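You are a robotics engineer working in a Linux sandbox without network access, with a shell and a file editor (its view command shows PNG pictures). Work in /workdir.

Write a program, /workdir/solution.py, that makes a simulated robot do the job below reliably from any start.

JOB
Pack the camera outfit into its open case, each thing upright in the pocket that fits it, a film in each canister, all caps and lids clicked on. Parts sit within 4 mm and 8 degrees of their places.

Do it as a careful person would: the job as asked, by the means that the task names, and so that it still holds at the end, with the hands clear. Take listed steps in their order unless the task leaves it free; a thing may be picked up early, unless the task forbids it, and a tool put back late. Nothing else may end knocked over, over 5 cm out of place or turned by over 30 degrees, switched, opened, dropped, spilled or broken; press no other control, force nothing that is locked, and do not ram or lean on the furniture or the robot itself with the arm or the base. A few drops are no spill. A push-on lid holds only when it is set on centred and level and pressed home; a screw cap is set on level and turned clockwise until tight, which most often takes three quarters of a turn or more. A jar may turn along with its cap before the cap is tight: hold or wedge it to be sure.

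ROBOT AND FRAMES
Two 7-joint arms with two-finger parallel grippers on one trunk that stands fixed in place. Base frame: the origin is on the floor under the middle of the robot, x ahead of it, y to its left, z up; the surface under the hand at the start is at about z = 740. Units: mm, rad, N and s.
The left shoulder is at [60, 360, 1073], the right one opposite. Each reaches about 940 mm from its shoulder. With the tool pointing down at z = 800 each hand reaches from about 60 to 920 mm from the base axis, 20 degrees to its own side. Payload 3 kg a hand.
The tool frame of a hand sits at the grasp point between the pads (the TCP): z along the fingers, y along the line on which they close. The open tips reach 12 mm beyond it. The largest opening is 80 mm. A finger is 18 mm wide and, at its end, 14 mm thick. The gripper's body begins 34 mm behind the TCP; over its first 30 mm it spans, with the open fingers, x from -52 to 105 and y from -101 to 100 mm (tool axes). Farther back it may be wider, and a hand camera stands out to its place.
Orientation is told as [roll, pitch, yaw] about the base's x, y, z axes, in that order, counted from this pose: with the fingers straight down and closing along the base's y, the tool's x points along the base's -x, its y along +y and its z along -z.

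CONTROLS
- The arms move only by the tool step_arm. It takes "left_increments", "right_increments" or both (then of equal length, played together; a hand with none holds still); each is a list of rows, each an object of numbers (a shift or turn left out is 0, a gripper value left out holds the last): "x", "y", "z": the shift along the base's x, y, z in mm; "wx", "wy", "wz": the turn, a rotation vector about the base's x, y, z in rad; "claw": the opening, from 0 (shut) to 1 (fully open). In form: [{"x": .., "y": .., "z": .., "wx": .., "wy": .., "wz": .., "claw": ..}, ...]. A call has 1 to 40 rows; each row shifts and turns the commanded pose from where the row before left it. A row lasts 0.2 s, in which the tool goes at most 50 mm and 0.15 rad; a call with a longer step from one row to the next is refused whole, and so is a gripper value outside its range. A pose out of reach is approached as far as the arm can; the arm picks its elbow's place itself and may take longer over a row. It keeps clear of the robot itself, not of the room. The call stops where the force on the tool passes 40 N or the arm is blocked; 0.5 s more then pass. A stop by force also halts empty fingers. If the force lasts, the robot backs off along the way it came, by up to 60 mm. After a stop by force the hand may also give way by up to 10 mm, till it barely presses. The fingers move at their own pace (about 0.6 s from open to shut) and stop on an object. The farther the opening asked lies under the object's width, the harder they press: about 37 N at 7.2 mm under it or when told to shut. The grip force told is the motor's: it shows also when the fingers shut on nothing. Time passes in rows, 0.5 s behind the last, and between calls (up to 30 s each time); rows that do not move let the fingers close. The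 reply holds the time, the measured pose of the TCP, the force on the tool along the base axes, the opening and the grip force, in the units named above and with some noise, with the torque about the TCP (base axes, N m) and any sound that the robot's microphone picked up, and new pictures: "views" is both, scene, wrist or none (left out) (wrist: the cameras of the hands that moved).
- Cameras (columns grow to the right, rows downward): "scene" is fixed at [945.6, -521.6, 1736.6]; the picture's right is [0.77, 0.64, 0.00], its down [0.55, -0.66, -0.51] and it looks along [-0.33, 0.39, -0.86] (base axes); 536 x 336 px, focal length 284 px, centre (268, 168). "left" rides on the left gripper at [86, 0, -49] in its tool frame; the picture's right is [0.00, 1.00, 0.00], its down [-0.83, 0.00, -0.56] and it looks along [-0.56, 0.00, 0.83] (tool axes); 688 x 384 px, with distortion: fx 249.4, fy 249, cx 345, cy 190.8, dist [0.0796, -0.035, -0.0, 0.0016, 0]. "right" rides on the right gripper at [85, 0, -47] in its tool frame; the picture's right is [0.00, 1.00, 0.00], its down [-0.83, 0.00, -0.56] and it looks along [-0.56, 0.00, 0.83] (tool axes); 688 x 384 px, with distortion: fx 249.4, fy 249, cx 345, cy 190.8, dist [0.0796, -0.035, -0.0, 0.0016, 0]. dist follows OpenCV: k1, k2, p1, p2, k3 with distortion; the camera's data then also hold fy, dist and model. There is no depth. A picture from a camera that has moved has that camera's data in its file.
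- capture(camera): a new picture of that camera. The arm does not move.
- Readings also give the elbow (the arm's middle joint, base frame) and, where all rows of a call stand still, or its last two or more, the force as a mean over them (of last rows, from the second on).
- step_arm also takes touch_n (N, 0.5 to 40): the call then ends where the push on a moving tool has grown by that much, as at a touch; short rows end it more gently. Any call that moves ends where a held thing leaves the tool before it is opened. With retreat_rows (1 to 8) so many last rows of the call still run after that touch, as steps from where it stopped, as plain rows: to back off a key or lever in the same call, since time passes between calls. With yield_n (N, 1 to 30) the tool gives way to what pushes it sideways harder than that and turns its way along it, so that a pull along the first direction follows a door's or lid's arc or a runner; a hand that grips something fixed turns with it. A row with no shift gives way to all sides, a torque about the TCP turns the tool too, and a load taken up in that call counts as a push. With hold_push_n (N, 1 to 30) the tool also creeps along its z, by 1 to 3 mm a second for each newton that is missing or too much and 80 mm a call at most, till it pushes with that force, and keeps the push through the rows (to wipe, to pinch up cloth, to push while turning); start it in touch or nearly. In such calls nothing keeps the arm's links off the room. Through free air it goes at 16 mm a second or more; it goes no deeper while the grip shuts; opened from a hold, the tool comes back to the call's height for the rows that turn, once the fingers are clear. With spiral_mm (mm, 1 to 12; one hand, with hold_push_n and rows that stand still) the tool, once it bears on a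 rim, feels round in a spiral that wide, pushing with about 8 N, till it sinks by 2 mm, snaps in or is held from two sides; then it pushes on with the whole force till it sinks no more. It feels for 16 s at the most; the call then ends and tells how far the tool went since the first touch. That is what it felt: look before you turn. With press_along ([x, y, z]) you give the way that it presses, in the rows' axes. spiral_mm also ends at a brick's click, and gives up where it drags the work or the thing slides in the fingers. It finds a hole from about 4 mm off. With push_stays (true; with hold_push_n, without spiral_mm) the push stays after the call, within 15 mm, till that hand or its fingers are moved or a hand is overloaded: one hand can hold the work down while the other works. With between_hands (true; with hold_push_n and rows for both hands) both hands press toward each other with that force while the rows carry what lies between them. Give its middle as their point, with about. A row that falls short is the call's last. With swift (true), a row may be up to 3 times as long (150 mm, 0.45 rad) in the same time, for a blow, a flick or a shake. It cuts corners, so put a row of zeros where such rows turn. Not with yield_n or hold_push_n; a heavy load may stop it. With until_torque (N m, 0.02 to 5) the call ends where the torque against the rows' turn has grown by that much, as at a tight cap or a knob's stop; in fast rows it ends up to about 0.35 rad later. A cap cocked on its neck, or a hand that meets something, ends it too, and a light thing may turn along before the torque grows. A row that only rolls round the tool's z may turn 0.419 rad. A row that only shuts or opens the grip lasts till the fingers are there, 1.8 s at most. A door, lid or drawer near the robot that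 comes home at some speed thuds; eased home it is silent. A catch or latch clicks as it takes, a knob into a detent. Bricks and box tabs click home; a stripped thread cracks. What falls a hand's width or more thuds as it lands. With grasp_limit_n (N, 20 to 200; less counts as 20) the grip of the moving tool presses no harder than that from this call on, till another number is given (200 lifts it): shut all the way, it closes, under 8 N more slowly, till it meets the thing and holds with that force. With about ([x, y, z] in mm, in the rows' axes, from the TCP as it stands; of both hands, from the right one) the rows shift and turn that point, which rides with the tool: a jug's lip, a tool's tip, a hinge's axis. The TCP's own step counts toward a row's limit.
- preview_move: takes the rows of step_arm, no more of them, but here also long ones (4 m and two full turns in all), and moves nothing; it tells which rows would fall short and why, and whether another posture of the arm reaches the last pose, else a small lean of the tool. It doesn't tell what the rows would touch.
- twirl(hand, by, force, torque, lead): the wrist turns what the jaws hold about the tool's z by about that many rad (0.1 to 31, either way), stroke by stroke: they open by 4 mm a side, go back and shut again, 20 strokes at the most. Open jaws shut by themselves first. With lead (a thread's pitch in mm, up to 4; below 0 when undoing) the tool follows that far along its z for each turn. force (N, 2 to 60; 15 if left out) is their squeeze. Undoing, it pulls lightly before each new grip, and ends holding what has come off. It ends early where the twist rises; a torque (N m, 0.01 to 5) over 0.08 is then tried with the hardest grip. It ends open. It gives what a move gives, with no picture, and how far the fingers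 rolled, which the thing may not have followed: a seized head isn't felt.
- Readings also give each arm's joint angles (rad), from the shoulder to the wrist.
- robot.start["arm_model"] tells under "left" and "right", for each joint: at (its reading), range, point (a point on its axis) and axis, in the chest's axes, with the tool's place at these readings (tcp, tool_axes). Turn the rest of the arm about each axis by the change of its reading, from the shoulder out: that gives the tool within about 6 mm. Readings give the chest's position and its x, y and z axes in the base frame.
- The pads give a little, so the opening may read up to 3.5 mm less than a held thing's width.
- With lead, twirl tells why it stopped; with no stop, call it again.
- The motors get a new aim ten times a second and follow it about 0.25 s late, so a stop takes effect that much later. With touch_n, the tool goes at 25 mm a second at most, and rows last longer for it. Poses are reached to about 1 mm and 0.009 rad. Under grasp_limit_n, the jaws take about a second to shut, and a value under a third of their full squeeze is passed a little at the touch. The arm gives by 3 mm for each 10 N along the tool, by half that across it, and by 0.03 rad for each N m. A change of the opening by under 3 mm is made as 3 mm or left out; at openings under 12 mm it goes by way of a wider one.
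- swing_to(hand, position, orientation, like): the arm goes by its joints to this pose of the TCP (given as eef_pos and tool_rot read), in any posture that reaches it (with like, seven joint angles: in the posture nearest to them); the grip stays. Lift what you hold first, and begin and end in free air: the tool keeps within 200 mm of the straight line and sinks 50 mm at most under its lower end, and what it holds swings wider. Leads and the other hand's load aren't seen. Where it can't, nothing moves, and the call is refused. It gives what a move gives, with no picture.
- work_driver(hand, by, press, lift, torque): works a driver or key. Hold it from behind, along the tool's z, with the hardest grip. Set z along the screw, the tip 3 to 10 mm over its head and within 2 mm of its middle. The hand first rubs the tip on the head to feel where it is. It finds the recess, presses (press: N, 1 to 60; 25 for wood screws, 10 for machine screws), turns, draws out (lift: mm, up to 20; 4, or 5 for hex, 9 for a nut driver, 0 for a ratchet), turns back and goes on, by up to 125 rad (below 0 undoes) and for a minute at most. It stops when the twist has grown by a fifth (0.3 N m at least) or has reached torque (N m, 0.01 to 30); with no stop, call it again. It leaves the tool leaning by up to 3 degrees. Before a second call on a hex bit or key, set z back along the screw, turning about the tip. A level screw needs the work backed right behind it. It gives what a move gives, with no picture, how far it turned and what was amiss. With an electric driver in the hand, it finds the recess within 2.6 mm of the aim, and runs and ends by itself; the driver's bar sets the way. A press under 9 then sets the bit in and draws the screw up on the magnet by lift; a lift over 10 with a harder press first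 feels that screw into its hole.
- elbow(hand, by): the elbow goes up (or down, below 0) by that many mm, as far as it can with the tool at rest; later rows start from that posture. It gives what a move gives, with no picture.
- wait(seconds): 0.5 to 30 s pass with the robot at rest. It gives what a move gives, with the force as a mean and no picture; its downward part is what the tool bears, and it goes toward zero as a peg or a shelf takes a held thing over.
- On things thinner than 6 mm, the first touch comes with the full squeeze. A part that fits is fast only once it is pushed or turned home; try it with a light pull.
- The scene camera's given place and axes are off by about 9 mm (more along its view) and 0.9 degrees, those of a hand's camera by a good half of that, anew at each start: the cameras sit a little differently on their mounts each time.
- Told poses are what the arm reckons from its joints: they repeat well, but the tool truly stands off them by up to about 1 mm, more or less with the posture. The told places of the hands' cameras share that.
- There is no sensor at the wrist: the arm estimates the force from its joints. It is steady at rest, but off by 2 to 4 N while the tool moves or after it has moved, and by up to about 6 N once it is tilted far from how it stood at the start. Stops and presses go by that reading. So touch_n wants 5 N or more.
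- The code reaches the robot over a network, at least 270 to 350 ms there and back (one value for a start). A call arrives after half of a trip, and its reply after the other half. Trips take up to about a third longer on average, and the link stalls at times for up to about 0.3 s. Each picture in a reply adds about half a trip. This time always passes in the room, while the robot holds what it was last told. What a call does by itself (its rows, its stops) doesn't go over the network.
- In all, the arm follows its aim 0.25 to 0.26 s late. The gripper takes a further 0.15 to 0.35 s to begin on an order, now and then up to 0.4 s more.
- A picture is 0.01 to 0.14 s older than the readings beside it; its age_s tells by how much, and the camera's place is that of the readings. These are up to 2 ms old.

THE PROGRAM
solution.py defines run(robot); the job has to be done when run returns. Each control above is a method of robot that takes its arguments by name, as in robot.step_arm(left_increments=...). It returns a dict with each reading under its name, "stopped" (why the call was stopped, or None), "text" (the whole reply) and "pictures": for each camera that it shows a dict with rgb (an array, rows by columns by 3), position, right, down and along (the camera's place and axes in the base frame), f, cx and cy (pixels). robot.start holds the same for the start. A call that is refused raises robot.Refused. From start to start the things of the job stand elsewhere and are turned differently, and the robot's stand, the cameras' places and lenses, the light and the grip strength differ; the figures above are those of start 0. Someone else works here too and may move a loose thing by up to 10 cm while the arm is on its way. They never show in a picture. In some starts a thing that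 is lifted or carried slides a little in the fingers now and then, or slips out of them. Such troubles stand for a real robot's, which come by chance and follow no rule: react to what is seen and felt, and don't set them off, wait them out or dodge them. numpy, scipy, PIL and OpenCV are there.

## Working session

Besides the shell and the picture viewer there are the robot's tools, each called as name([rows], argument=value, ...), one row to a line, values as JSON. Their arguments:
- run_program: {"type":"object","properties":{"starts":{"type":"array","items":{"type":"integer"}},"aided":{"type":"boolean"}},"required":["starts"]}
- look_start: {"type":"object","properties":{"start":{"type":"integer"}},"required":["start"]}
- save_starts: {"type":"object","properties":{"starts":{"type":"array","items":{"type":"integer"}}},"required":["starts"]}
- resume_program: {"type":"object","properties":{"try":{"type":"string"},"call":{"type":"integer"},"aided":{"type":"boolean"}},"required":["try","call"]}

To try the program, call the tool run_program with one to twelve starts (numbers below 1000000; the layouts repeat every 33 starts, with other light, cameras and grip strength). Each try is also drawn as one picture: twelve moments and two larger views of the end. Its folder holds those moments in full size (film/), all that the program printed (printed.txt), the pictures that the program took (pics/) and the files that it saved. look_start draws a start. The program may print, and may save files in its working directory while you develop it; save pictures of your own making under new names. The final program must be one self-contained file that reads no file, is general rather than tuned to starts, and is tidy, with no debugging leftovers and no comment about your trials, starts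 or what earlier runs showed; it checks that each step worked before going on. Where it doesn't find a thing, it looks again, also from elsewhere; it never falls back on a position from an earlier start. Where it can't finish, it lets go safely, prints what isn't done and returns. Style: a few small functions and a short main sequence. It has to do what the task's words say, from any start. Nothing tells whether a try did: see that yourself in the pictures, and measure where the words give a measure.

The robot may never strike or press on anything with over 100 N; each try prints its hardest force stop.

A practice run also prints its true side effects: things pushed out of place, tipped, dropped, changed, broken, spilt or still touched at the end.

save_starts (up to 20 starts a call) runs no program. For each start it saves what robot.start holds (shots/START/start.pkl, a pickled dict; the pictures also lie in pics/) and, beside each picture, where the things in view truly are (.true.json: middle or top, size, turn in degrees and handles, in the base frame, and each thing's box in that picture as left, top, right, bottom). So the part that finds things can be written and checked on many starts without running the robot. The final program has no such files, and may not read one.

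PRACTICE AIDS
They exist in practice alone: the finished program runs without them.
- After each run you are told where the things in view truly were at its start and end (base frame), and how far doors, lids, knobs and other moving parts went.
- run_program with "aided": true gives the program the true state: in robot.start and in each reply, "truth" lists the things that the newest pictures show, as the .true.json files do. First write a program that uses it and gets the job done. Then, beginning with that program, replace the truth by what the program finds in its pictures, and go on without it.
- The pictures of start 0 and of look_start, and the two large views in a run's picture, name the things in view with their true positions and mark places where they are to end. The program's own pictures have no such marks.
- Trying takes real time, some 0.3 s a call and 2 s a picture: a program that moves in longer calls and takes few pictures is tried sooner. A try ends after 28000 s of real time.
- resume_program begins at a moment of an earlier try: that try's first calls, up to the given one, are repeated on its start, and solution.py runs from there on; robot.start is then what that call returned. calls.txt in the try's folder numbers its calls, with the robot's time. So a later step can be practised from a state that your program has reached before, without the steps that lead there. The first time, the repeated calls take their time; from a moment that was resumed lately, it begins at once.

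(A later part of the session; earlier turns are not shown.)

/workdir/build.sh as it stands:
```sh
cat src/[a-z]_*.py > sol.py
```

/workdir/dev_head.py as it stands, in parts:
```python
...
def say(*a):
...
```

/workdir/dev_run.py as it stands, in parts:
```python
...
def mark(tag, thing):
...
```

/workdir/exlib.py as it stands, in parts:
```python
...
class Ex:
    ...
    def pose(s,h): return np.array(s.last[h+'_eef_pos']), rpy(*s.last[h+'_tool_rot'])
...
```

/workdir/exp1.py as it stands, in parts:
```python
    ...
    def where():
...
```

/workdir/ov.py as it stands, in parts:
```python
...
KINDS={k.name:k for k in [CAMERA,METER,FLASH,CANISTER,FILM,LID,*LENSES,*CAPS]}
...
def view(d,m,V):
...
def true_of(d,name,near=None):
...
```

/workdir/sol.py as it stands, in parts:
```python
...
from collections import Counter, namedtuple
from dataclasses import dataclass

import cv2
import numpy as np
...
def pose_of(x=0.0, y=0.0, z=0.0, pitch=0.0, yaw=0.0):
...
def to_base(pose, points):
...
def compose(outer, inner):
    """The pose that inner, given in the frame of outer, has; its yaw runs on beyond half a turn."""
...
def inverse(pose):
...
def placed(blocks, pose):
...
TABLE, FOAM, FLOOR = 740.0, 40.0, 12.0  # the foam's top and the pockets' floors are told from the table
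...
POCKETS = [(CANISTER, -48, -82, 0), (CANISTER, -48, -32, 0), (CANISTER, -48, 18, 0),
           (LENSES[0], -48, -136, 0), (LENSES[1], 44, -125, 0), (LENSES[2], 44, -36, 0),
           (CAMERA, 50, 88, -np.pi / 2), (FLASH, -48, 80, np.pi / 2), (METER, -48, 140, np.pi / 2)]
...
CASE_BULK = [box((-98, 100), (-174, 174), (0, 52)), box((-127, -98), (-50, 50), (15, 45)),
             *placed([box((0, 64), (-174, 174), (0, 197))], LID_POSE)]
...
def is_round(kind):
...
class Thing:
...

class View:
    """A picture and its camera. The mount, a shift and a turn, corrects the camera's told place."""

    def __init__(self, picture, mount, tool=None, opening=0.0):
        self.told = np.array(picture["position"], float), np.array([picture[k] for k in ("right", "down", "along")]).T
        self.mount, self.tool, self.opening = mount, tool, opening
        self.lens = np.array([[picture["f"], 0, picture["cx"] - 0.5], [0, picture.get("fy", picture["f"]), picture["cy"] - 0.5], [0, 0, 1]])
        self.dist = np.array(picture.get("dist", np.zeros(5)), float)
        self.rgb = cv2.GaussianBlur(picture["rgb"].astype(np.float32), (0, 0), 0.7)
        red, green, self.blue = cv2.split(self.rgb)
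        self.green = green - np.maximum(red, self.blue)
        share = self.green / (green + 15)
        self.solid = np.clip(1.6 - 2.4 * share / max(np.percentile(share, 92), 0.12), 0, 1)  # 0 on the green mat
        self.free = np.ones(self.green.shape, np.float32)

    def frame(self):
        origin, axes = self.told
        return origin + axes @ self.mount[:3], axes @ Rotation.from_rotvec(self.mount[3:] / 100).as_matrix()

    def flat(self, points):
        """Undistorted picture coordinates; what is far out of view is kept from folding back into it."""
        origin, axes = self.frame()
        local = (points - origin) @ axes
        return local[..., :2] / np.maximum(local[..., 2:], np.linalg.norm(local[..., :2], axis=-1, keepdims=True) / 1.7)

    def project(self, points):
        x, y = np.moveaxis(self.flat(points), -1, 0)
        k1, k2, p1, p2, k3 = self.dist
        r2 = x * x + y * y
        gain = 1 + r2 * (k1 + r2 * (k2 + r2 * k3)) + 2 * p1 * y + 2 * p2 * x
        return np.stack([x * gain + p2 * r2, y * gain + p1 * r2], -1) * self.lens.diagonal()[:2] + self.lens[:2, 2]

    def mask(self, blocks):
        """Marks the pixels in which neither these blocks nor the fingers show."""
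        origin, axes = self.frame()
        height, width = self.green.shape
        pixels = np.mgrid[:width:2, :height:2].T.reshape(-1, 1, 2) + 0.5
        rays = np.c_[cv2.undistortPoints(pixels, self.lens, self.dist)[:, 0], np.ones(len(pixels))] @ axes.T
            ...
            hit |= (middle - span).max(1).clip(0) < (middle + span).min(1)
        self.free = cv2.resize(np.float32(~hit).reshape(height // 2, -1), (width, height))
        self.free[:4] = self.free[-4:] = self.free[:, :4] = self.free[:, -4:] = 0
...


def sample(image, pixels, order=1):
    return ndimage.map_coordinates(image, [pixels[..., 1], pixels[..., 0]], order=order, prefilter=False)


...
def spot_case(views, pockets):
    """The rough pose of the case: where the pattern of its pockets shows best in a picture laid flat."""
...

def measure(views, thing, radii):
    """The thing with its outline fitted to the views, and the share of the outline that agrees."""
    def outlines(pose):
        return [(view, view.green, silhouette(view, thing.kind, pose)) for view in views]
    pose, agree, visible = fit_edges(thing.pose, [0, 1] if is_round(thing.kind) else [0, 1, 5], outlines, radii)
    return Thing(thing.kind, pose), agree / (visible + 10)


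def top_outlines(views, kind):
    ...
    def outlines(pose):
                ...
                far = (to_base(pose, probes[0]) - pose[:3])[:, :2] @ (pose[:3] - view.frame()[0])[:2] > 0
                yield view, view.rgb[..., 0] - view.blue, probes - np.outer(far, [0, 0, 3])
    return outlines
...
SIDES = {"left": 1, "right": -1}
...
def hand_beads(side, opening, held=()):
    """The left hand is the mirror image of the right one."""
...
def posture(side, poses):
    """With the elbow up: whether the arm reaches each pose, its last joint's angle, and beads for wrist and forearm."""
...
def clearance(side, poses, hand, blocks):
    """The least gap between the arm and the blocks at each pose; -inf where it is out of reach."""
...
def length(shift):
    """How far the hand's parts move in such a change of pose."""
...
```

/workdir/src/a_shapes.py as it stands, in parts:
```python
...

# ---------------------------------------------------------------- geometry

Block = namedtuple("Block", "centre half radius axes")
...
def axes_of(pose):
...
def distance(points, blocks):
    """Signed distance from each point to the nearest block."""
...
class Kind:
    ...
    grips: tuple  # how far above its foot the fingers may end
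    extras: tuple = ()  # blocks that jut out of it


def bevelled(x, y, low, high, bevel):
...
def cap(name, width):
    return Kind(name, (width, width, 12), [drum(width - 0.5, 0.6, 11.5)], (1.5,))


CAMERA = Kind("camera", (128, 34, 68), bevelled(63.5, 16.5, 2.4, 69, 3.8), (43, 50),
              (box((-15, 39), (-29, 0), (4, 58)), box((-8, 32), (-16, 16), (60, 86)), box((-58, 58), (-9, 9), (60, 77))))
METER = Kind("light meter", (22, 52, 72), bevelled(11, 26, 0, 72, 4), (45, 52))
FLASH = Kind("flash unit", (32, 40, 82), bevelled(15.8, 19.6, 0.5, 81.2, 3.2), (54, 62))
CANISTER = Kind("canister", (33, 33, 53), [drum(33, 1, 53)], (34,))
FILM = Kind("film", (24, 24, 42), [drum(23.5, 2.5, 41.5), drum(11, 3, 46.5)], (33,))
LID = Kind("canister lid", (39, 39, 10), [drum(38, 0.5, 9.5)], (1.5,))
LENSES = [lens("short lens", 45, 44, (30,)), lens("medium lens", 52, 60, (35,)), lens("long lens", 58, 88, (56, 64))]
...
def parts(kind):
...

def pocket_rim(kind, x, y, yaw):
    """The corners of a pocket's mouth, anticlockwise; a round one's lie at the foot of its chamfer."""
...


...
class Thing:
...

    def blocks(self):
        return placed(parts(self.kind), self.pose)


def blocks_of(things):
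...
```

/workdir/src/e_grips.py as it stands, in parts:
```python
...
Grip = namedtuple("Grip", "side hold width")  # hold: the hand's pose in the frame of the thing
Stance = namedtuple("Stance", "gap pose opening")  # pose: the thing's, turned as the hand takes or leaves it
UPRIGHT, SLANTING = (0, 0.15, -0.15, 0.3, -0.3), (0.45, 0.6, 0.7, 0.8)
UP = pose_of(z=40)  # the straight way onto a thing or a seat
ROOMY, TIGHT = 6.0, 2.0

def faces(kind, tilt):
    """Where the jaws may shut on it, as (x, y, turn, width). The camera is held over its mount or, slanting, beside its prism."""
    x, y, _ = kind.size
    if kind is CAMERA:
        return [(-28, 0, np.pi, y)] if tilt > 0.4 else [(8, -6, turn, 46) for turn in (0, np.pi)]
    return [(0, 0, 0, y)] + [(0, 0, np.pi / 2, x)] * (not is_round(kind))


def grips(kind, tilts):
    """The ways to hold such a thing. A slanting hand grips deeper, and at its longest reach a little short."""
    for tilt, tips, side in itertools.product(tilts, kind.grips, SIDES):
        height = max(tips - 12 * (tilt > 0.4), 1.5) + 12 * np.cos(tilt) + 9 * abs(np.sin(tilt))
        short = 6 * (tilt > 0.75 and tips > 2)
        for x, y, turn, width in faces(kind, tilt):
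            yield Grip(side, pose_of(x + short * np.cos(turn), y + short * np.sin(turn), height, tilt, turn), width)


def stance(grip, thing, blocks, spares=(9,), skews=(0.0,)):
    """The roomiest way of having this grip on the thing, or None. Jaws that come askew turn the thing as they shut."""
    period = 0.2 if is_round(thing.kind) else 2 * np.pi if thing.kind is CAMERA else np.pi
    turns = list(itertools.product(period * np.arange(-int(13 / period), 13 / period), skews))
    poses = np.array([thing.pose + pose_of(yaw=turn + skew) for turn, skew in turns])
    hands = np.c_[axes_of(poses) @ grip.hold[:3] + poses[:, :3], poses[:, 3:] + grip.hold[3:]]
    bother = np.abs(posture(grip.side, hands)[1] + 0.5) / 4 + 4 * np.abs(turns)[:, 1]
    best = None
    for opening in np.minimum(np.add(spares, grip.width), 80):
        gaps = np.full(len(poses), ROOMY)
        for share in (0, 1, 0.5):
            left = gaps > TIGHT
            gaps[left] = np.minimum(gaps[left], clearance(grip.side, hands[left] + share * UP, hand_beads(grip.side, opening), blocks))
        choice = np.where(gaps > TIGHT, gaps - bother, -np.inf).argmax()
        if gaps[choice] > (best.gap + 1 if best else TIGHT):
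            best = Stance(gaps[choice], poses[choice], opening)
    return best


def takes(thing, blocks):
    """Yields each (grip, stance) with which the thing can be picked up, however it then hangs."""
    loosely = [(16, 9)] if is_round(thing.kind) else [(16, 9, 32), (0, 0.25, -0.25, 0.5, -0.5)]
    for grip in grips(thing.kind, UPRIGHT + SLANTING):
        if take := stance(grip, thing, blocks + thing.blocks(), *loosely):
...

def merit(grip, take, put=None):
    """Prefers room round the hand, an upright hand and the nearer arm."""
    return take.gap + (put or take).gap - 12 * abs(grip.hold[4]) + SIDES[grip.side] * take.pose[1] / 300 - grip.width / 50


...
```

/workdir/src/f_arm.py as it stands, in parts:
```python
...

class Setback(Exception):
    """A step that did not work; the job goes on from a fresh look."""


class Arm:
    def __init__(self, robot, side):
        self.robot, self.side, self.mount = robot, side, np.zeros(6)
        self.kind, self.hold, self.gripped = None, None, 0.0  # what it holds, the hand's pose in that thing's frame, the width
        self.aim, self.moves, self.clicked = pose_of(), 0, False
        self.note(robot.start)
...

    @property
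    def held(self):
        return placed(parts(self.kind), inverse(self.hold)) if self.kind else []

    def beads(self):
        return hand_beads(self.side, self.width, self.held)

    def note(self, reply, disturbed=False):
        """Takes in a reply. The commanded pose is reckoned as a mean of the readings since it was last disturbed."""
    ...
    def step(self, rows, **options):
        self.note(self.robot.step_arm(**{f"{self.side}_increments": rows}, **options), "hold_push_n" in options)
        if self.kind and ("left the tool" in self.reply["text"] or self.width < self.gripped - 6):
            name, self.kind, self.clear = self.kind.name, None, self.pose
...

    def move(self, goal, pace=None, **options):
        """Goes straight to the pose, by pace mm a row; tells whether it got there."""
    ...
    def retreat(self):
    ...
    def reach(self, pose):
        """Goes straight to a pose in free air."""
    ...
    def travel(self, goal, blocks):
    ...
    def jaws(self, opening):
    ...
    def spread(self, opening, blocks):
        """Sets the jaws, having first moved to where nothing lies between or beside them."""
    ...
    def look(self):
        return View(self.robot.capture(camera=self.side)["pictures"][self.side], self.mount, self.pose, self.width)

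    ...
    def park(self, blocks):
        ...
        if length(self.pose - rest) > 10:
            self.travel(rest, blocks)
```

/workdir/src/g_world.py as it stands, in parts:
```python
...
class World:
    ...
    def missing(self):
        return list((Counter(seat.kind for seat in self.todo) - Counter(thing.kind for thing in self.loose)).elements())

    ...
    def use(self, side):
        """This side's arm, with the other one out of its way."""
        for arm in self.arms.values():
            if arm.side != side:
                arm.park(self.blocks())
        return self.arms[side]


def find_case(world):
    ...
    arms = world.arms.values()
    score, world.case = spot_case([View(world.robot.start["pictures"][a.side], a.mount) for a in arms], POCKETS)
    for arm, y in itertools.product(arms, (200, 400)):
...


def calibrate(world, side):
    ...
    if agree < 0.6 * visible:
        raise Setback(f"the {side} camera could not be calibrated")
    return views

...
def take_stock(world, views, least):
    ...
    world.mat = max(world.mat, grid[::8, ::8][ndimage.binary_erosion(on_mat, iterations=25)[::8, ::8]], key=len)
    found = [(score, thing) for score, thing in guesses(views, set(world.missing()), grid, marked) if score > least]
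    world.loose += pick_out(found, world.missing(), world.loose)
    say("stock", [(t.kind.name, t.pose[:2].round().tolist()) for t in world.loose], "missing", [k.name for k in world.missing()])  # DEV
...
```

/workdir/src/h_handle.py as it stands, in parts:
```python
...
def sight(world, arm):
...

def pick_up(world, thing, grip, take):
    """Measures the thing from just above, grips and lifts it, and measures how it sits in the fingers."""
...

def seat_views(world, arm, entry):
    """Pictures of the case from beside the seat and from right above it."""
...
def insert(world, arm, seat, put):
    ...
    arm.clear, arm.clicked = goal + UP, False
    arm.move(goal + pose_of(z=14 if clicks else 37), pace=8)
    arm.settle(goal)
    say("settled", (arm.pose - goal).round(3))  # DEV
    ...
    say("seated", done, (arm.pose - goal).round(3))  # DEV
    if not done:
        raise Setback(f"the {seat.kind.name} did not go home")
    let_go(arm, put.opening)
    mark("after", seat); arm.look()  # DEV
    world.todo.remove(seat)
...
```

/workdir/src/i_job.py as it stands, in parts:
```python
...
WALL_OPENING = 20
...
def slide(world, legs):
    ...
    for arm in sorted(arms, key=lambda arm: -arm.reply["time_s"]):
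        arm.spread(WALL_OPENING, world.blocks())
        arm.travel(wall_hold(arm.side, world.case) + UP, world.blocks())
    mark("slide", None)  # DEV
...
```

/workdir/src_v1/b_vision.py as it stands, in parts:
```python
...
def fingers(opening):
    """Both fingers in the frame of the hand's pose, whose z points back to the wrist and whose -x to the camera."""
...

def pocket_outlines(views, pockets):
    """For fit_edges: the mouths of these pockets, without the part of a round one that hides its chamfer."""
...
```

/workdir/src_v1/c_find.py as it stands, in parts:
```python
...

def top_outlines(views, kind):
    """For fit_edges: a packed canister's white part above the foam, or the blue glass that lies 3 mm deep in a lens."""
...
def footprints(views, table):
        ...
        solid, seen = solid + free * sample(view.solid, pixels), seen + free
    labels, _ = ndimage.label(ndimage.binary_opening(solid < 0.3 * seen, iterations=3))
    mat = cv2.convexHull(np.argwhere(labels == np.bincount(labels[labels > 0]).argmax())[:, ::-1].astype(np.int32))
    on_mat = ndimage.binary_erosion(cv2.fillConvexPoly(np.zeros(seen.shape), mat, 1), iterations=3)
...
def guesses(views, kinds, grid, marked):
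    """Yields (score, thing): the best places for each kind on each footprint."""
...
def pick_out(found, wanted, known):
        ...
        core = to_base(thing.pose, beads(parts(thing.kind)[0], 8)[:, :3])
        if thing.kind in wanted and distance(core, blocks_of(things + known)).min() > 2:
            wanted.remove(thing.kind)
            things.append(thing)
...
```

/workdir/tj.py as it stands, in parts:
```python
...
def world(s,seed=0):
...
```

```bash
cd /workdir && python tr.py 016_start44 108 140 q | grep -v capture | cut -c1-200; python tr.py 016_start44 s 8 1 q| cut -c1-220
```

```text
held [ 1.139  0.274 -0.003  0.     0.     0.   ] 0.71
109 233.4 r 8   [516.3, -251.4, 825.6] [0.002, 0.003, 0.803] F [-0.1, 0.5, 1.0] w 23.1 q [-0.06, 0.27, 0.26, 2.49, -0.18, 0.4, -0.44]  
110 237.0 r 14 T  [516.2, -251.3, 785.2] [0.003, 0.002, 0.803] F [-0.8, -1.6, 1.8] w 23.1 q [-0.01, 0.39, 0.2, 2.47, -0.25, 0.3, -0.39] stopped in row 13 (right hand): touch now  
111 238.7 r 1  claw [516.3, -251.3, 785.2] [0.003, 0.002, 0.803] F [-0.8, -1.6, 1.9] w 40.1 q [-0.01, 0.39, 0.2, 2.47, -0.25, 0.3, -0.39]  
112 240.7 r 5   [516.7, -250.7, 825.1] [0.003, 0.002, 0.803] F [0.4, -1.5, -0.9] w 40.1 q [-0.05, 0.27, 0.26, 2.49, -0.18, 0.39, -0.44]  
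stands [-0.466  0.106  0.     0.     0.     0.   ] 0.84
ASIDE short lens [387. 194.] [540. 420.] left 0.0 6.0
114 245.1 r 9   [489.2, -590.6, 1030.6] [0.002, -0.007, -0.007] F [-0.3, 0.4, -0.4] w 40.1 q [-0.44, -0.13, -0.05, 2.34, -0.0, 0.93, -0.48]  
115 246.8 l 1  claw [490.3, 588.6, 1028.5] [0.003, 0.0, -0.002] F [1.7, -0.8, -3.6] w 60.9 q [-1.34, -0.19, 0.83, 2.33, 0.17, 0.95, -0.62]  
116 250.6 l 9   [419.9, 233.2, 868.3] [0.002, 0.002, -0.002] F [0.5, -1.2, -0.9] w 60.9 q [-0.98, -0.28, 1.44, 2.75, 0.6, 0.5, -0.09]  
117 252.1 l 1 {'hand': 'left', 'by': 200}  [419.9, 232.7, 868.5] [0.003, 0.0, -0.004] F [1.9, -2.2, -0.4] w 60.9 q [-0.93, -0.22, 1.38, 2.76, 0.49, 0.47, -0.01]  
118 254.7 l 8   [387.3, 193.0, 820.4] [0.005, 0.002, -1.003] F [2.1, 0.4, -1.1] w 60.9 q [-1.63, -0.16, 2.22, 2.8, 0.47, 0.27, -0.86]  
seen [-0.428  0.672  0.     0.     0.     0.   ] 0.76
120 257.1 l 1   [386.8, 193.7, 820.3] [0.005, 0.002, -1.0] F [1.9, 1.2, -2.2] w 60.9 q [-1.62, -0.16, 2.22, 2.8, 0.47, 0.27, -0.86]  
121 260.3 l 10 T  [387.2, 194.1, 780.3] [0.005, 0.002, -1.0] F [-0.3, -0.3, -2.8] w 60.9 q [-1.87, -0.33, 2.55, 2.72, 0.91, 0.23, -1.19]  
122 263.2 l 1  claw [387.2, 192.6, 780.2] [0.005, 0.002, -1.0] F [-0.6, 0.5, -3.2] w 44.3 q [-1.86, -0.33, 2.55, 2.72, 0.91, 0.23, -1.19]  
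123 265.2 l 5   [386.9, 193.5, 821.0] [0.005, 0.002, -1.0] F [0.2, -2.6, -4.9] w 44.3 q [-1.56, -0.17, 2.16, 2.8, 0.52, 0.28, -0.9]  
held [ 1.162  0.097  0.002 -0.     0.     0.   ] 0.69
125 270.2 l 14   [541.1, 418.7, 819.6] [0.005, 0.0, -0.4] F [1.4, -0.8, -0.8] w 44.3 q [-2.28, -0.52, 2.25, 2.39, 0.82, 0.56, -1.09]  
126 273.7 l 13 T  [540.8, 418.7, 780.3] [0.005, 0.0, -0.401] F [2.2, 0.0, -1.7] w 44.3 q [-2.37, -0.62, 2.37, 2.35, 0.95, 0.52, -1.18] stopped in row 12 (left hand): touch now l 
127 275.3 l 1  claw [540.8, 418.7, 780.3] [0.005, 0.0, -0.401] F [2.0, -0.4, -2.0] w 61.3 q [-2.37, -0.62, 2.37, 2.35, 0.95, 0.52, -1.18]  
128 277.2 l 4   [540.6, 418.6, 819.6] [-0.003, 0.002, -0.402] F [-0.6, 0.1, -2.5] w 61.3 q [-2.26, -0.53, 2.23, 2.39, 0.83, 0.57, -1.1]  
stands [ 0.6   -1.161  0.     0.     0.     0.   ] 0.79
130 279.6 l 1  claw [540.7, 418.9, 819.4] [-0.002, 0.002, -0.402] F [-0.7, 0.3, -2.4] w 19.5 q [-2.26, -0.53, 2.23, 2.38, 0.83, 0.57, -1.1]  
131 281.7 l 1 {'hand': 'left', 'by': 200}  [541.0, 419.7, 820.1] [-0.002, 0.004, -0.4] F [0.7, 0.0, -3.0] w 19.5 q [-2.81, -0.34, 2.74, 2.43, 0.32, 0.42, -0.75]  
132 283.6 l 4   [657.8, 307.6, 835.7] [0.0, 0.002, 0.002] F [1.8, -0.7, -2.7] w 19.5 q [-2.34, -0.67, 2.41, 1.99, 0.66, 0.74, -0.34]  
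133 285.2 r 1  claw [489.5, -590.3, 1030.8] [-0.002, -0.005, -0.005] F [-0.3, -0.1, 1.0] w 20.2 q [-0.44, -0.13, -0.05, 2.34, -0.0, 0.94, -0.48]  
134 289.1 r 14   [656.7, -37.9, 836.7] [-0.005, -0.004, -0.007] F [0.3, -1.0, 1.3] w 20.2 q [0.27, 0.71, 0.25, 1.68, -0.24, 0.78, 0.65]  
track [ 0.21  -0.054  0.657  0.     0.    -0.   ] 197 208
137 292.1 l 1   [657.1, 308.1, 835.4] [-0.001, 0.0, -0.001] F [1.1, -2.3, -3.3] w 19.5 q [-2.34, -0.66, 2.41, 2.0, 0.67, 0.74, -0.35]  
138 295.2 l 10 T  [657.5, 308.3, 795.5] [-0.001, 0.0, -0.001] F [2.6, -0.3, -3.2] w 19.5 q [-2.35, -0.77, 2.43, 1.96, 0.78, 0.7, -0.41]  
139 296.8 l 1  claw [657.4, 308.8, 795.6] [-0.001, -0.002, -0.001] F [2.1, 0.4, -3.7] w 4.0 q [-2.35, -0.77, 2.43, 1.96, 0.78, 0.7, -0.41]  
140 297.9 r 1   [656.5, -37.9, 836.3] [-0.002, -0.005, -0.005] F [0.3, -0.9, 0.9] w 20.2 q [0.27, 0.71, 0.25, 1.69, -0.24, 0.77, 0.65]  
171 383.8 l 1  claw [804.0, 420.1, 850.9] [-0.002, 0.157, -0.401] F [0.5, -0.3, -2.4] w 54.4 q [-2.67, -1.33, 2.0, 1.0, 1.01, 1.46, -0.81]  
172 385.7 l 1 {'hand': 'left', 'by': 200}  [803.7, 420.3, 850.5] [-0.002, 0.157, -0.401] F [-0.7, 0.7, -1.8] w 54.4 q [-2.82, -1.13, 2.43, 1.04, 0.58, 1.31, -0.69]  
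173 390.6 l 20   [931.5, 376.2, 881.0] [-0.002, 0.455, 3.117] F [0.9, -0.4, -1.6] w 54.4 q [-2.82, -1.29, 2.38, 0.83, 0.94, 0.8, -3.5]  
174 392.1 l 2   [931.7, 375.8, 836.4] [0.0, 0.454, 3.122] F [-0.2, -1.4, -0.5] w 54.4 q [-2.84, -1.38, 2.4, 0.76, 0.96, 0.76, -3.48]  
175 capture left log 57 hover:light meter
seen [-0.073  0.058  0.     0.     0.     0.003] 0.75
176 394.1 l 1   [931.6, 376.0, 835.0] [0.0, 0.452, 3.123] F [-0.6, -0.5, -1.6] w 54.4 q [-2.85, -1.39, 2.4, 0.76, 0.96, 0.76, -3.48]  
177 397.5 l 11 T  [936.2, 374.0, 809.3] [0.009, 0.469, 3.128] F [-1.1, -1.2, -2.3] w 54.4 q [-2.88, -1.5, 2.31, 0.62, 1.05, 0.77, -3.46] stopped in row 11 (left hand): the arm was blocked (forearm on something 
SETBACK the hand met something on its way to the light meter
```

```bash
cd /workdir && cp -r src src_v2 && python - <<'E'
import re
def sub(f,a,b,n=1):
    s=open('src/'+f).read();assert s.count(a)>=1,(f,a);open('src/'+f,'w').write(s.replace(a,b) if n==0 else s.replace(a,b,n))
sub('a_shapes.py','from dataclasses import dataclass\n','from dataclasses import dataclass\nfrom functools import cached_property\n')
s=open('src/b_vision.py').read()
a=s.index('class View:');b=s.index('    def frame(self):')
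s=s[:a]+'''class View:
    """A picture of an arm's camera. The arm's mount corrects the camera's told place, and its tint the colour cast."""

    def __init__(self, picture, arm):
        self.told = np.array(picture["position"], float), np.array([picture[k] for k in ("right", "down", "along")]).T
        self.rgb, self.mount, self.tint, self.tool, self.opening = picture["rgb"], arm.mount, arm.tint, arm.pose, arm.width
        self.lens = np.array([[picture["f"], 0, picture["cx"] - 0.5], [0, picture["fy"], picture["cy"] - 0.5], [0, 0, 1]])
        self.dist = np.array(picture["dist"], float)
        self.free = np.ones(self.rgb.shape[:2], np.uint8)

    def plane(self, red=0.0, green=0.0, blue=0.0):
        return cv2.GaussianBlur(self.rgb @ np.float32(self.tint * [red, green, blue]), (0, 0), 0.7)

    @cached_property
    def blue(self):
        return self.plane(blue=1)

    @cached_property
    def greenness(self):
        return self.plane(green=1) - np.maximum(self.plane(red=1), self.plane(blue=1))

    @cached_property
    def solid(self):
        """0 on the green mat, 1 on all else."""
        return np.clip(1.6 - 16 * self.greenness / (self.plane(green=1) + 15), 0, 1)

'''+s[b:]
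s=s.replace('height, width = self.green.shape','height, width = self.free.shape')
s=s.replace('self.free = cv2.resize(np.float32(~hit).reshape(height // 2, -1), (width, height))','self.free = np.uint8(~hit).reshape(height // 2, -1).repeat(2, 0).repeat(2, 1)')
s=s.replace('order=order, prefilter=False)','float, order, prefilter=False)')
open('src/b_vision.py','w').write(s)
sub('c_find.py','view.green,','view.greenness,')
sub('c_find.py','view.rgb[..., 0] - view.blue','view.plane(red=1, blue=-1)')
sub('c_find.py','''def measure(views, thing, radii):
    """The thing with its outline fitted to the views, and the share of the outline that agrees."""''','''def measure(views, thing, radii, free=(0, 1)):
    """The thing with its outline fitted to the views, and the share of the outline that agrees."""''')
sub('c_find.py','[0, 1] if is_round(thing.kind) else [0, 1, 5], outlines','[*free] + [5] * (not is_round(thing.kind)), outlines')
E
cat > tv.py <<'E'
import pickle,sys,time,glob,types
import sol
from sol import *
from sheet import sheet
np.set_printoptions(suppress=True,precision=2,linewidth=170)
def load(f):
    L=pickle.load(open(f,'rb'));mounts={h:np.zeros(6) for h in('left','right')};tints={h:np.ones(3) for h in mounts}
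    for d in L:
        for p in d.get('pictures',{}).values():
            if p['rgb'].ndim<3: p['rgb']=cv2.imdecode(p['rgb'],1)
    def V(d,h): return View(d['pictures'][h],types.SimpleNamespace(mount=mounts[h],tint=tints[h],pose=np.r_[d[h+'_eef_pos'],d[h+'_tool_rot']],width=d[h+'_width']))
    for h in mounts:
        ds=[d for d in L[1:] if d['hand']==h]
        if not ds: continue
        v=V(ds[0],h);case=spot_case([v],POCKETS)[1];pts=to_base(case,np.array([(0,y,FOAM) for y in range(-140,141,10)],float))
        c=np.median([sample(v.rgb[...,k],v.project(pts)) for k in range(3)],axis=1);tints[h][:]=c[1]/c
    return L,mounts,V
E
sh build.sh; cat > tf.py <<'E'
from ov import *
R={}
for f in sorted(glob.glob('runs/016*/log.pkl')):
    L,m,V=load(f)
    for i,d in enumerate(L):
        e=d.get('extra',{})
        if not d['tag'].startswith('lifted') or d['hand'] not in e['holds']: continue
        n,h=e['holds'][d['hand']];v=view(d,m,V).mask(placed(CASE_BULK,e['case']));p=compose(v.tool,inverse(h));t=true_of(d,n)
        fits=[measure([v],Thing(KINDS[n],p-pose_of(z=s)),[5,3,2],(0,1,2)) for s in (0,12,24)]
        b,sh=max(fits,key=lambda x:x[1]);dz=b.pose[2]-p[2];s0=measure([v],Thing(KINDS[n],p),[5,3,2])[1]
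        R.setdefault(n,[]).append((dz,sh,s0))
        if abs(dz)>3 or s0<.45: print(f[9:16],i,n,'dz %.1f share %.2f fixed %.2f'%(dz,sh,s0),'true dz',t and round(t[0][2]-p[2],1),h[4].round(2))
for n,r in R.items(): print(n,len(r),np.percentile(r,[0,50,100],axis=0).T.round(2).tolist())
E
python tf.py
```

```text
Traceback (most recent call last):
  File "/workdir/tf.py", line 4, in <module>
    L,m,V=load(f)
          ~~~~^^^
  File "/workdir/tv.py", line 15, in load
    v=V(ds[0],h);case=spot_case([v],POCKETS)[1];pts=to_base(case,np.array([(0,y,FOAM) for y in range(-140,141,10)],float))
                      ~~~~~~~~~^^^^^^^^^^^^^
  File "/workdir/sol.py", line 350, in spot_case
    scores = cv2.matchTemplate(sample(view.blue, view.project(grid)), turned, cv2.TM_CCOEFF_NORMED)
cv2.error: OpenCV(4.12.0) /io/opencv/modules/imgproc/src/templmatch.cpp:1168: error: (-215:Assertion failed) (depth == CV_8U || depth == CV_32F) && type == _templ.type() && _img.dims() <= 2 in function 'matchTemplate'
```

```bash
cd /workdir && sed -i 's/\]\], float, order, prefilter/]], np.float32, order, prefilter/' src/b_vision.py && sh build.sh && python tf.py
```

```text
start36 165 camera dz -0.0 share 0.47 fixed 0.43 true dz -0.1 0.0
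start36 170 flash unit dz -12.0 share 0.54 fixed 0.73 true dz 0.2 0.0
start39 37 camera dz -3.6 share 0.48 fixed 0.45 true dz -0.3 0.0
start39 132 camera dz -3.5 share 0.48 fixed 0.49 true dz -0.6 0.0
start42 36 camera dz 0.4 share 0.38 fixed 0.37 true dz 0.1 0.0
start42 94 canister dz 1.4 share 0.58 fixed 0.41 true dz 0.7 -0.15
start42 158 camera dz 1.0 share 0.38 fixed 0.37 true dz 0.1 0.0
start46 42 camera dz 1.7 share 0.32 fixed 0.37 true dz -1.5 0.0
start46 87 canister lid dz 1.4 share 0.71 fixed 0.34 true dz 19.8 0.0
start46 153 flash unit dz -25.6 share 0.85 fixed 0.63 true dz -26.7 0.0
start50 65 camera dz 0.6 share 0.08 fixed 0.09 true dz -224.3 0.0
start50 66 camera dz -0.0 share 0.04 fixed 0.03 true dz -224.1 0.0
start50 67 camera dz -12.0 share 0.05 fixed 0.05 true dz -227.6 0.0
start50 68 camera dz -24.3 share 0.05 fixed 0.01 true dz -227.4 0.0
start50 69 camera dz -24.0 share 0.05 fixed 0.01 true dz -227.9 0.0
start50 70 camera dz 0.0 share 0.04 fixed 0.04 true dz -237.8 0.0
start50 71 camera dz -12.0 share 0.01 fixed 0.00 true dz -237.0 0.0
start50 72 camera dz 0.0 share 0.01 fixed 0.01 true dz -237.4 0.0
start50 73 camera dz -12.2 share 0.09 fixed 0.03 true dz -226.8 0.0
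start50 75 camera dz 0.4 share 0.41 fixed 0.37 true dz 0.5 0.0
start50 125 canister lid dz 1.6 share 0.71 fixed 0.36 true dz -0.3 -0.3
start50 140 medium lens dz 1.1 share 0.54 fixed 0.35 true dz 0.5 -0.15
film 33 [[-0.46, 0.5, 1.4], [0.6, 0.7, 0.79], [0.58, 0.67, 0.77]]
large lens cap 12 [[-1.0, -0.13, 0.92], [0.57, 0.72, 0.78], [0.5, 0.64, 0.74]]
canister 27 [[-0.97, -0.0, 1.36], [0.58, 0.75, 0.81], [0.41, 0.73, 0.81]]
short lens 13 [[-0.54, 0.17, 1.12], [0.53, 0.7, 0.79], [0.46, 0.63, 0.81]]
canister lid 26 [[-0.48, 0.39, 1.63], [0.53, 0.71, 0.73], [0.34, 0.68, 0.72]]
light meter 7 [[-0.72, 0.03, 1.24], [0.68, 0.75, 0.86], [0.46, 0.75, 0.78]]
long lens 14 [[-0.17, 0.76, 2.59], [0.52, 0.77, 0.84], [0.46, 0.72, 0.82]]
small lens cap 8 [[-0.8, 0.0, 0.68], [0.58, 0.68, 0.72], [0.56, 0.63, 0.72]]
medium lens 10 [[-0.21, 0.04, 1.05], [0.52, 0.67, 0.73], [0.35, 0.63, 0.74]]
medium lens cap 9 [[-0.65, 0.04, 0.33], [0.54, 0.69, 0.77], [0.57, 0.66, 0.72]]
camera 23 [[-24.34, -0.03, 1.66], [0.01, 0.38, 0.54], [0.0, 0.37, 0.5]]
flash unit 8 [[-25.62, 0.27, 1.78], [0.54, 0.82, 0.85], [0.63, 0.73, 0.82]]
```

```bash
cd /workdir && cat > ed.py <<'E'
def sub(f,a,b):
    s=open('src/'+f).read();assert s.count(a)==1,(f,s.count(a),a);open('src/'+f,'w').write(s.replace(a,b))
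def between(f,a,b,new):
    s=open('src/'+f).read();i=s.index(a);j=s.index(b,i) if b else len(s);open('src/'+f,'w').write(s[:i]+new+s[j:])
E
python - <<'E'
from ed import *
sub('a_shapes.py','''    extras: tuple = ()  # blocks that jut out of it
''','''    extras: tuple = ()  # blocks that jut out of it
    upright: "Kind" = None  # of a fallen thing: what it is once it stands again
''')
sub('a_shapes.py','11.5)], (1.5,))','11.5)], (2.5,))')
sub('a_shapes.py','9.5)], (1.5,))','9.5)], (2.5,))')
sub('a_shapes.py','''def pocket_rim(''','''def lying(kind, turn):
    """The kind on its side, with its top toward +x."""
    x, y, height = kind.size
    thick, wide = (y, x) if turn else (x, y)
    look = placed(placed(kind.look, pose_of(yaw=turn)), pose_of(-height / 2, 0, thick / 2, pitch=np.pi / 2))
    return Kind("fallen " + kind.name, (height, wide, thick), look, (max(thick / 2 - 9, 2.5),), upright=kind)


def upturned(kind):
    return Kind("upturned " + kind.name, kind.size, kind.look, kind.grips, upright=kind)


FALLEN = [lying(kind, 0) for kind in (CANISTER, FILM, FLASH, METER, *LENSES)] + [lying(kind, np.pi / 2) for kind in (FLASH, METER)]


def pocket_rim(''')
sub('a_shapes.py','''    def blocks(self):
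        return placed(parts(self.kind), self.pose)
''','''    @property
    def sort(self):
        return self.kind.upright or self.kind

    def blocks(self):
        return placed(parts(self.kind), self.pose)
''')
# ---- find
sub('c_find.py','''def top_outlines(''','''def remeasure(view, thing):
    """As measure, in one close view; a box may have been turned."""
    turns = [0] if is_round(thing.kind) else [0, 0.4, -0.4, np.pi / 2]
    fits = [measure([view], Thing(thing.kind, thing.pose + pose_of(yaw=turn)), [7, 5, 3]) for turn in turns]
    return max(fits, key=lambda fit: fit[1] - 0.1 * abs(fit[0].pose[5] - thing.pose[5]))


def top_outlines(''')
sub('c_find.py','''        if thing.kind in wanted and distance(core, blocks_of(things + known)).min() > 2:
            wanted.remove(thing.kind)''','''        if thing.sort in wanted and distance(core, blocks_of(things + known)).min() > 2:
            wanted.remove(thing.sort)''')
sub('c_find.py','''    labels, _ = ndimage.label(ndimage.binary_opening(solid < 0.3 * seen, iterations=3))
''','''    labels, count = ndimage.label(ndimage.binary_opening(solid < 0.3 * seen, iterations=3))
    if not count:
        raise Setback("the mat was not found")
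''')
sub('f_arm.py','''class Setback(Exception):
    """A step that did not work; the job goes on from a fresh look."""


''','')
sub('a_shapes.py','''# ---------------------------------------------------------------- geometry
''','''
class Setback(Exception):
    """A step that did not work; the job goes on from a fresh look."""


# ---------------------------------------------------------------- geometry
''')
sub('b_vision.py','''def pocket_outlines(''','''def foam_tint(view, case):
    """The gains of red, green and blue that make the foam between the pockets grey."""
    pixels = view.project(to_base(case, np.linspace([0, -140, FOAM], [0, 140, FOAM], 60)))
    colour = np.median([sample(view.rgb[..., k], pixels) for k in range(3)], axis=1) + 1
    return colour[1] / colour


def pocket_outlines(''')
# ---- grips
between('e_grips.py','def faces(','def merit(','''def faces(kind, tilt):
    """Where the jaws may shut on it, as (x, y, turn, width, depth). The camera is held over its mount or, slanting, beside its prism."""
    x, y, _ = kind.size
    if kind is CAMERA:
        return [(-28, 0, np.pi, y, x)] if tilt > 0.4 else [(8, -6, turn, 46, x) for turn in (0, np.pi)]
    if is_round(kind):
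        return [(0, 0, 0, y, x)]
    if kind.upright:  # leaves its top free for the other hand
        return [(min(kind.upright.grips[-1] - 16 - x / 2, 0), 0, turn, y, x) for turn in (0, np.pi)]
    return [(0, 0, 0, y, x), (0, 0, np.pi / 2, x, y)]


def grips(kind, tilts):
    """The ways to hold such a thing. A slanting hand grips deeper, if need be askew, and at its longest reach a little short."""
    for tilt, tips, side in itertools.product(tilts, kind.grips, SIDES):
        height = max(tips - 12 * (tilt > 0.4), 2.5) + 12 * np.cos(tilt) + 9 * abs(np.sin(tilt))
        short = 6 * (tilt > 0.75 and tips > 3)
        skews = (0, 0.25, -0.25, 0.5, -0.5) if tilt > 0.4 and not is_round(kind) else (0,)
        for (x, y, turn, width, depth), skew in itertools.product(faces(kind, tilt), skews):
            cos, sin, yaw = np.cos(skew), abs(np.sin(skew)), turn + skew
            span = min(width * cos + depth * sin, (width + 22 * sin) / cos)
            yield Grip(side, pose_of(x + short * np.cos(yaw), y + short * np.sin(yaw), height, tilt, yaw), span)


def stance(grip, thing, blocks, spares=(9,)):
    """The roomiest way of having this grip on the thing, or None."""
    period = 0.2 if is_round(thing.kind) else np.pi if thing.kind in (FLASH, METER) else 2 * np.pi
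    poses = np.array([thing.pose + pose_of(yaw=turn) for turn in period * np.arange(-int(13 / period), 13 / period)])
    hands = np.c_[axes_of(poses) @ grip.hold[:3] + poses[:, :3], poses[:, 3:] + grip.hold[3:]]
    reached, twist, _ = posture(grip.side, hands)
    if not reached.any():
        return None
    best = None
    for opening in np.minimum(np.add(spares, grip.width), 80):
        gaps = np.full(len(poses), ROOMY)
        for share in (0, 1, 0.5):
            left = gaps > TIGHT
            gaps[left] = np.minimum(gaps[left], clearance(grip.side, hands[left] + share * UP, hand_beads(grip.side, opening), blocks))
        choice = np.where(gaps > TIGHT, gaps - np.abs(twist + 0.5) / 4, -np.inf).argmax()
        if gaps[choice] > (best.gap + 1 if best else TIGHT):
            best = Stance(gaps[choice], poses[choice], opening)
    return best


def takes(thing, blocks):
    """Yields each (grip, stance) with which the thing can be picked up, however it then hangs."""
    for grip in grips(thing.kind, UPRIGHT + SLANTING):
        if take := stance(grip, thing, blocks + thing.blocks(), (16, 9)):
            yield grip, take


''')
sub('e_grips.py','''    """Prefers room round the hand, an upright hand and the nearer arm."""
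    return take.gap + (put or take).gap - 12 * abs(grip.hold[4]) + SIDES[grip.side] * take.pose[1] / 300 - grip.width / 50''',
'''    """Prefers room round the hand, an upright hand, square jaws and the nearer arm."""
    slant = 12 * abs(grip.hold[4]) + 6 * abs(np.sin(2 * grip.hold[5]))
    return take.gap + (put or take).gap - slant + SIDES[grip.side] * take.pose[1] / 300 - grip.width / 50''')
# ---- arm
sub('f_arm.py','''        self.robot, self.side, self.mount = robot, side, np.zeros(6)
        self.kind, self.hold, self.gripped = None, None, 0.0  # what it holds, the hand's pose in that thing's frame, the width
''','''        self.robot, self.side, self.mount, self.tint = robot, side, np.zeros(6), np.ones(3)
        self.kind, self.hold = None, None  # what it holds, and the hand's pose in that thing's frame
''')
sub('f_arm.py','self.width < self.gripped - 6','self.width < min(self.kind.size[:2]) - 6')
sub('f_arm.py','["pictures"][self.side], self.mount, self.pose, self.width)','["pictures"][self.side], self)')
sub('f_arm.py','''            self.travel(rest, blocks)
''','''            self.travel(rest, blocks)

    def unwind(self, blocks):
        """Work near the robot can wind the shoulder round till it cannot lift the elbow."""
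        if abs(self.reply[f"{self.side}_joint angles"][2]) > 1.3:
            self.park(blocks)
            self.note(self.robot.swing_to(hand=self.side, position=self.aim[:3].tolist(), orientation=[0, 0, 0], like=[0, 0, 0, 2.3, 0, 1, 0]))
''')
# ---- world
sub('g_world.py','Counter(thing.kind for thing in self.loose)','Counter(thing.sort for thing in self.loose)')
sub('g_world.py','''        """This side's arm, with the other one out of its way."""
        for arm in self.arms.values():
            if arm.side != side:
                arm.park(self.blocks())
''','''        """This side's arm, with the other one out of its way."""
        for arm in self.arms.values():
            if arm.side != side:
                arm.park(self.blocks())
        if not self.arms[side].kind:
            self.arms[side].unwind(self.blocks())
''')
sub('g_world.py','["pictures"][a.side], a.mount) for a in arms]','["pictures"][arm.side], arm) for arm in arms]')
sub('g_world.py','''        raise Setback(f"the {side} camera could not be calibrated")
''','''        arm.mount[:] = 0
        raise Setback(f"the {side} camera could not be calibrated")
    arm.tint[:] = foam_tint(views[0], world.case)
''')
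sub('g_world.py','''    found = [(score, thing) for score, thing in guesses(views, set(world.missing()), grid, marked) if score > least]
''','''    kinds = {*world.missing(), *(kind for kind in FALLEN if kind.upright in world.missing() and world.home is not None)}
    found = [(score, thing) for score, thing in guesses(views, kinds, grid, marked) if score > least]
''')
# ---- handle
between('h_handle.py','def pick_up(','def seat_views(','''def check_hold(world, arm):
    """Measures how the held thing sits in the fingers."""
    view, pose = sight(world, arm), compose(arm.pose, inverse(arm.hold))
    held, share = measure([view], Thing(arm.kind, pose), [5, 3, 2])
    say("held", (compose(inverse(held.pose), arm.pose) - arm.hold).round(3), round(share, 2))  # DEV
    for slip in (0, 12, 24):
        lower, better = measure([view], Thing(arm.kind, pose - pose_of(z=slip)), [5, 3, 2], (0, 1, 2))
        if lower.pose[2] < pose[2] - 5 and better > max(share + 0.1, 0.5):
            arm.hold[:3] = compose(inverse(lower.pose), arm.pose)[:3]
            raise Setback(f"the {arm.kind.name} slid in the fingers")
    if share > 0.35:
        arm.hold[:2] = compose(inverse(held.pose), arm.pose)[:2]


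def pick_up(world, thing, grip, take):
    """Measures the thing from just above, grips it and lifts it."""
    arm = world.use(grip.side)
    arm.spread(take.opening, world.blocks())
    arm.travel(compose(take.pose, grip.hold) + UP, world.blocks())
    mark("hover", thing)  # DEV
    seen, share = remeasure(sight(world, arm), thing)
    say("seen", (seen.pose - thing.pose).round(3), round(share, 2))  # DEV
    world.loose.remove(thing)
    if share < 0.35 or length(seen.pose - thing.pose) > 14:
        world.loose += [seen] * int(share > 0.65)
        raise Setback(f"the {thing.kind.name} is not where it was")
    goal = compose(take.pose + seen.pose - thing.pose, grip.hold)
    arm.reach(goal + UP)
    if not arm.lower(goal[2]) and arm.pose[2] > goal[2] + 2.5:
        raise Setback(f"the hand met something on its way to the {thing.kind.name}")
    arm.jaws(0)
    if not min(thing.kind.size[:2]) - 4 < arm.width < grip.width + 2:
        raise Setback(f"the fingers missed the {thing.kind.name}")
    arm.kind, arm.hold = thing.kind, grip.hold + pose_of(z=arm.pose[2] - goal[2])
    arm.retreat()
    mark("lifted", thing)  # DEV
    check_hold(world, arm)
    return arm


def let_go(arm, opening):
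    arm.kind = None
    arm.jaws(opening)
    arm.retreat()


def set_down(world, arm, put):
    """Stands the held thing on the mat, by touch, and measures where it stands."""
    thing, goal = Thing(arm.kind, put.pose), compose(put.pose, arm.hold)
    world.use(arm.side).travel(goal + UP, world.blocks())
    arm.lower(goal[2] - 12)
    let_go(arm, put.opening)
    mark("set", thing)  # DEV
    seen, share = remeasure(sight(world, arm), thing)
    say("stands", (seen.pose - thing.pose).round(3), round(share, 2))  # DEV
    if share < 0.35:
        raise Setback(f"the {thing.kind.name} does not stand where it was put")
    world.loose.append(seen)


''')
sub('h_handle.py','''    arm.move(goal + pose_of(z=14 if clicks else 37), pace=8)
''','''    arm.move(goal + pose_of(z=14 if clicks else 37), pace=8, touch_n=10)
''')
sub('h_handle.py','''    if not done:
''','''    if not done:
        if clicks and arm.pose[2] > goal[2] + 1.5 and world.mishaps[seat.kind]:  # it has fallen and rests on its closed side
            arm.kind = upturned(seat.kind)
''')
sub('i_job.py','''        arm.spread(WALL_OPENING, world.blocks())
''','''        arm.unwind(world.blocks())
        arm.spread(WALL_OPENING, world.blocks())
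''')
E
grep -n "mishaps" src/*.py
```

```text
src/h_handle.py:113:        if clicks and arm.pose[2] > goal[2] + 1.5 and world.mishaps[seat.kind]:  # it has fallen and rests on its closed side
```

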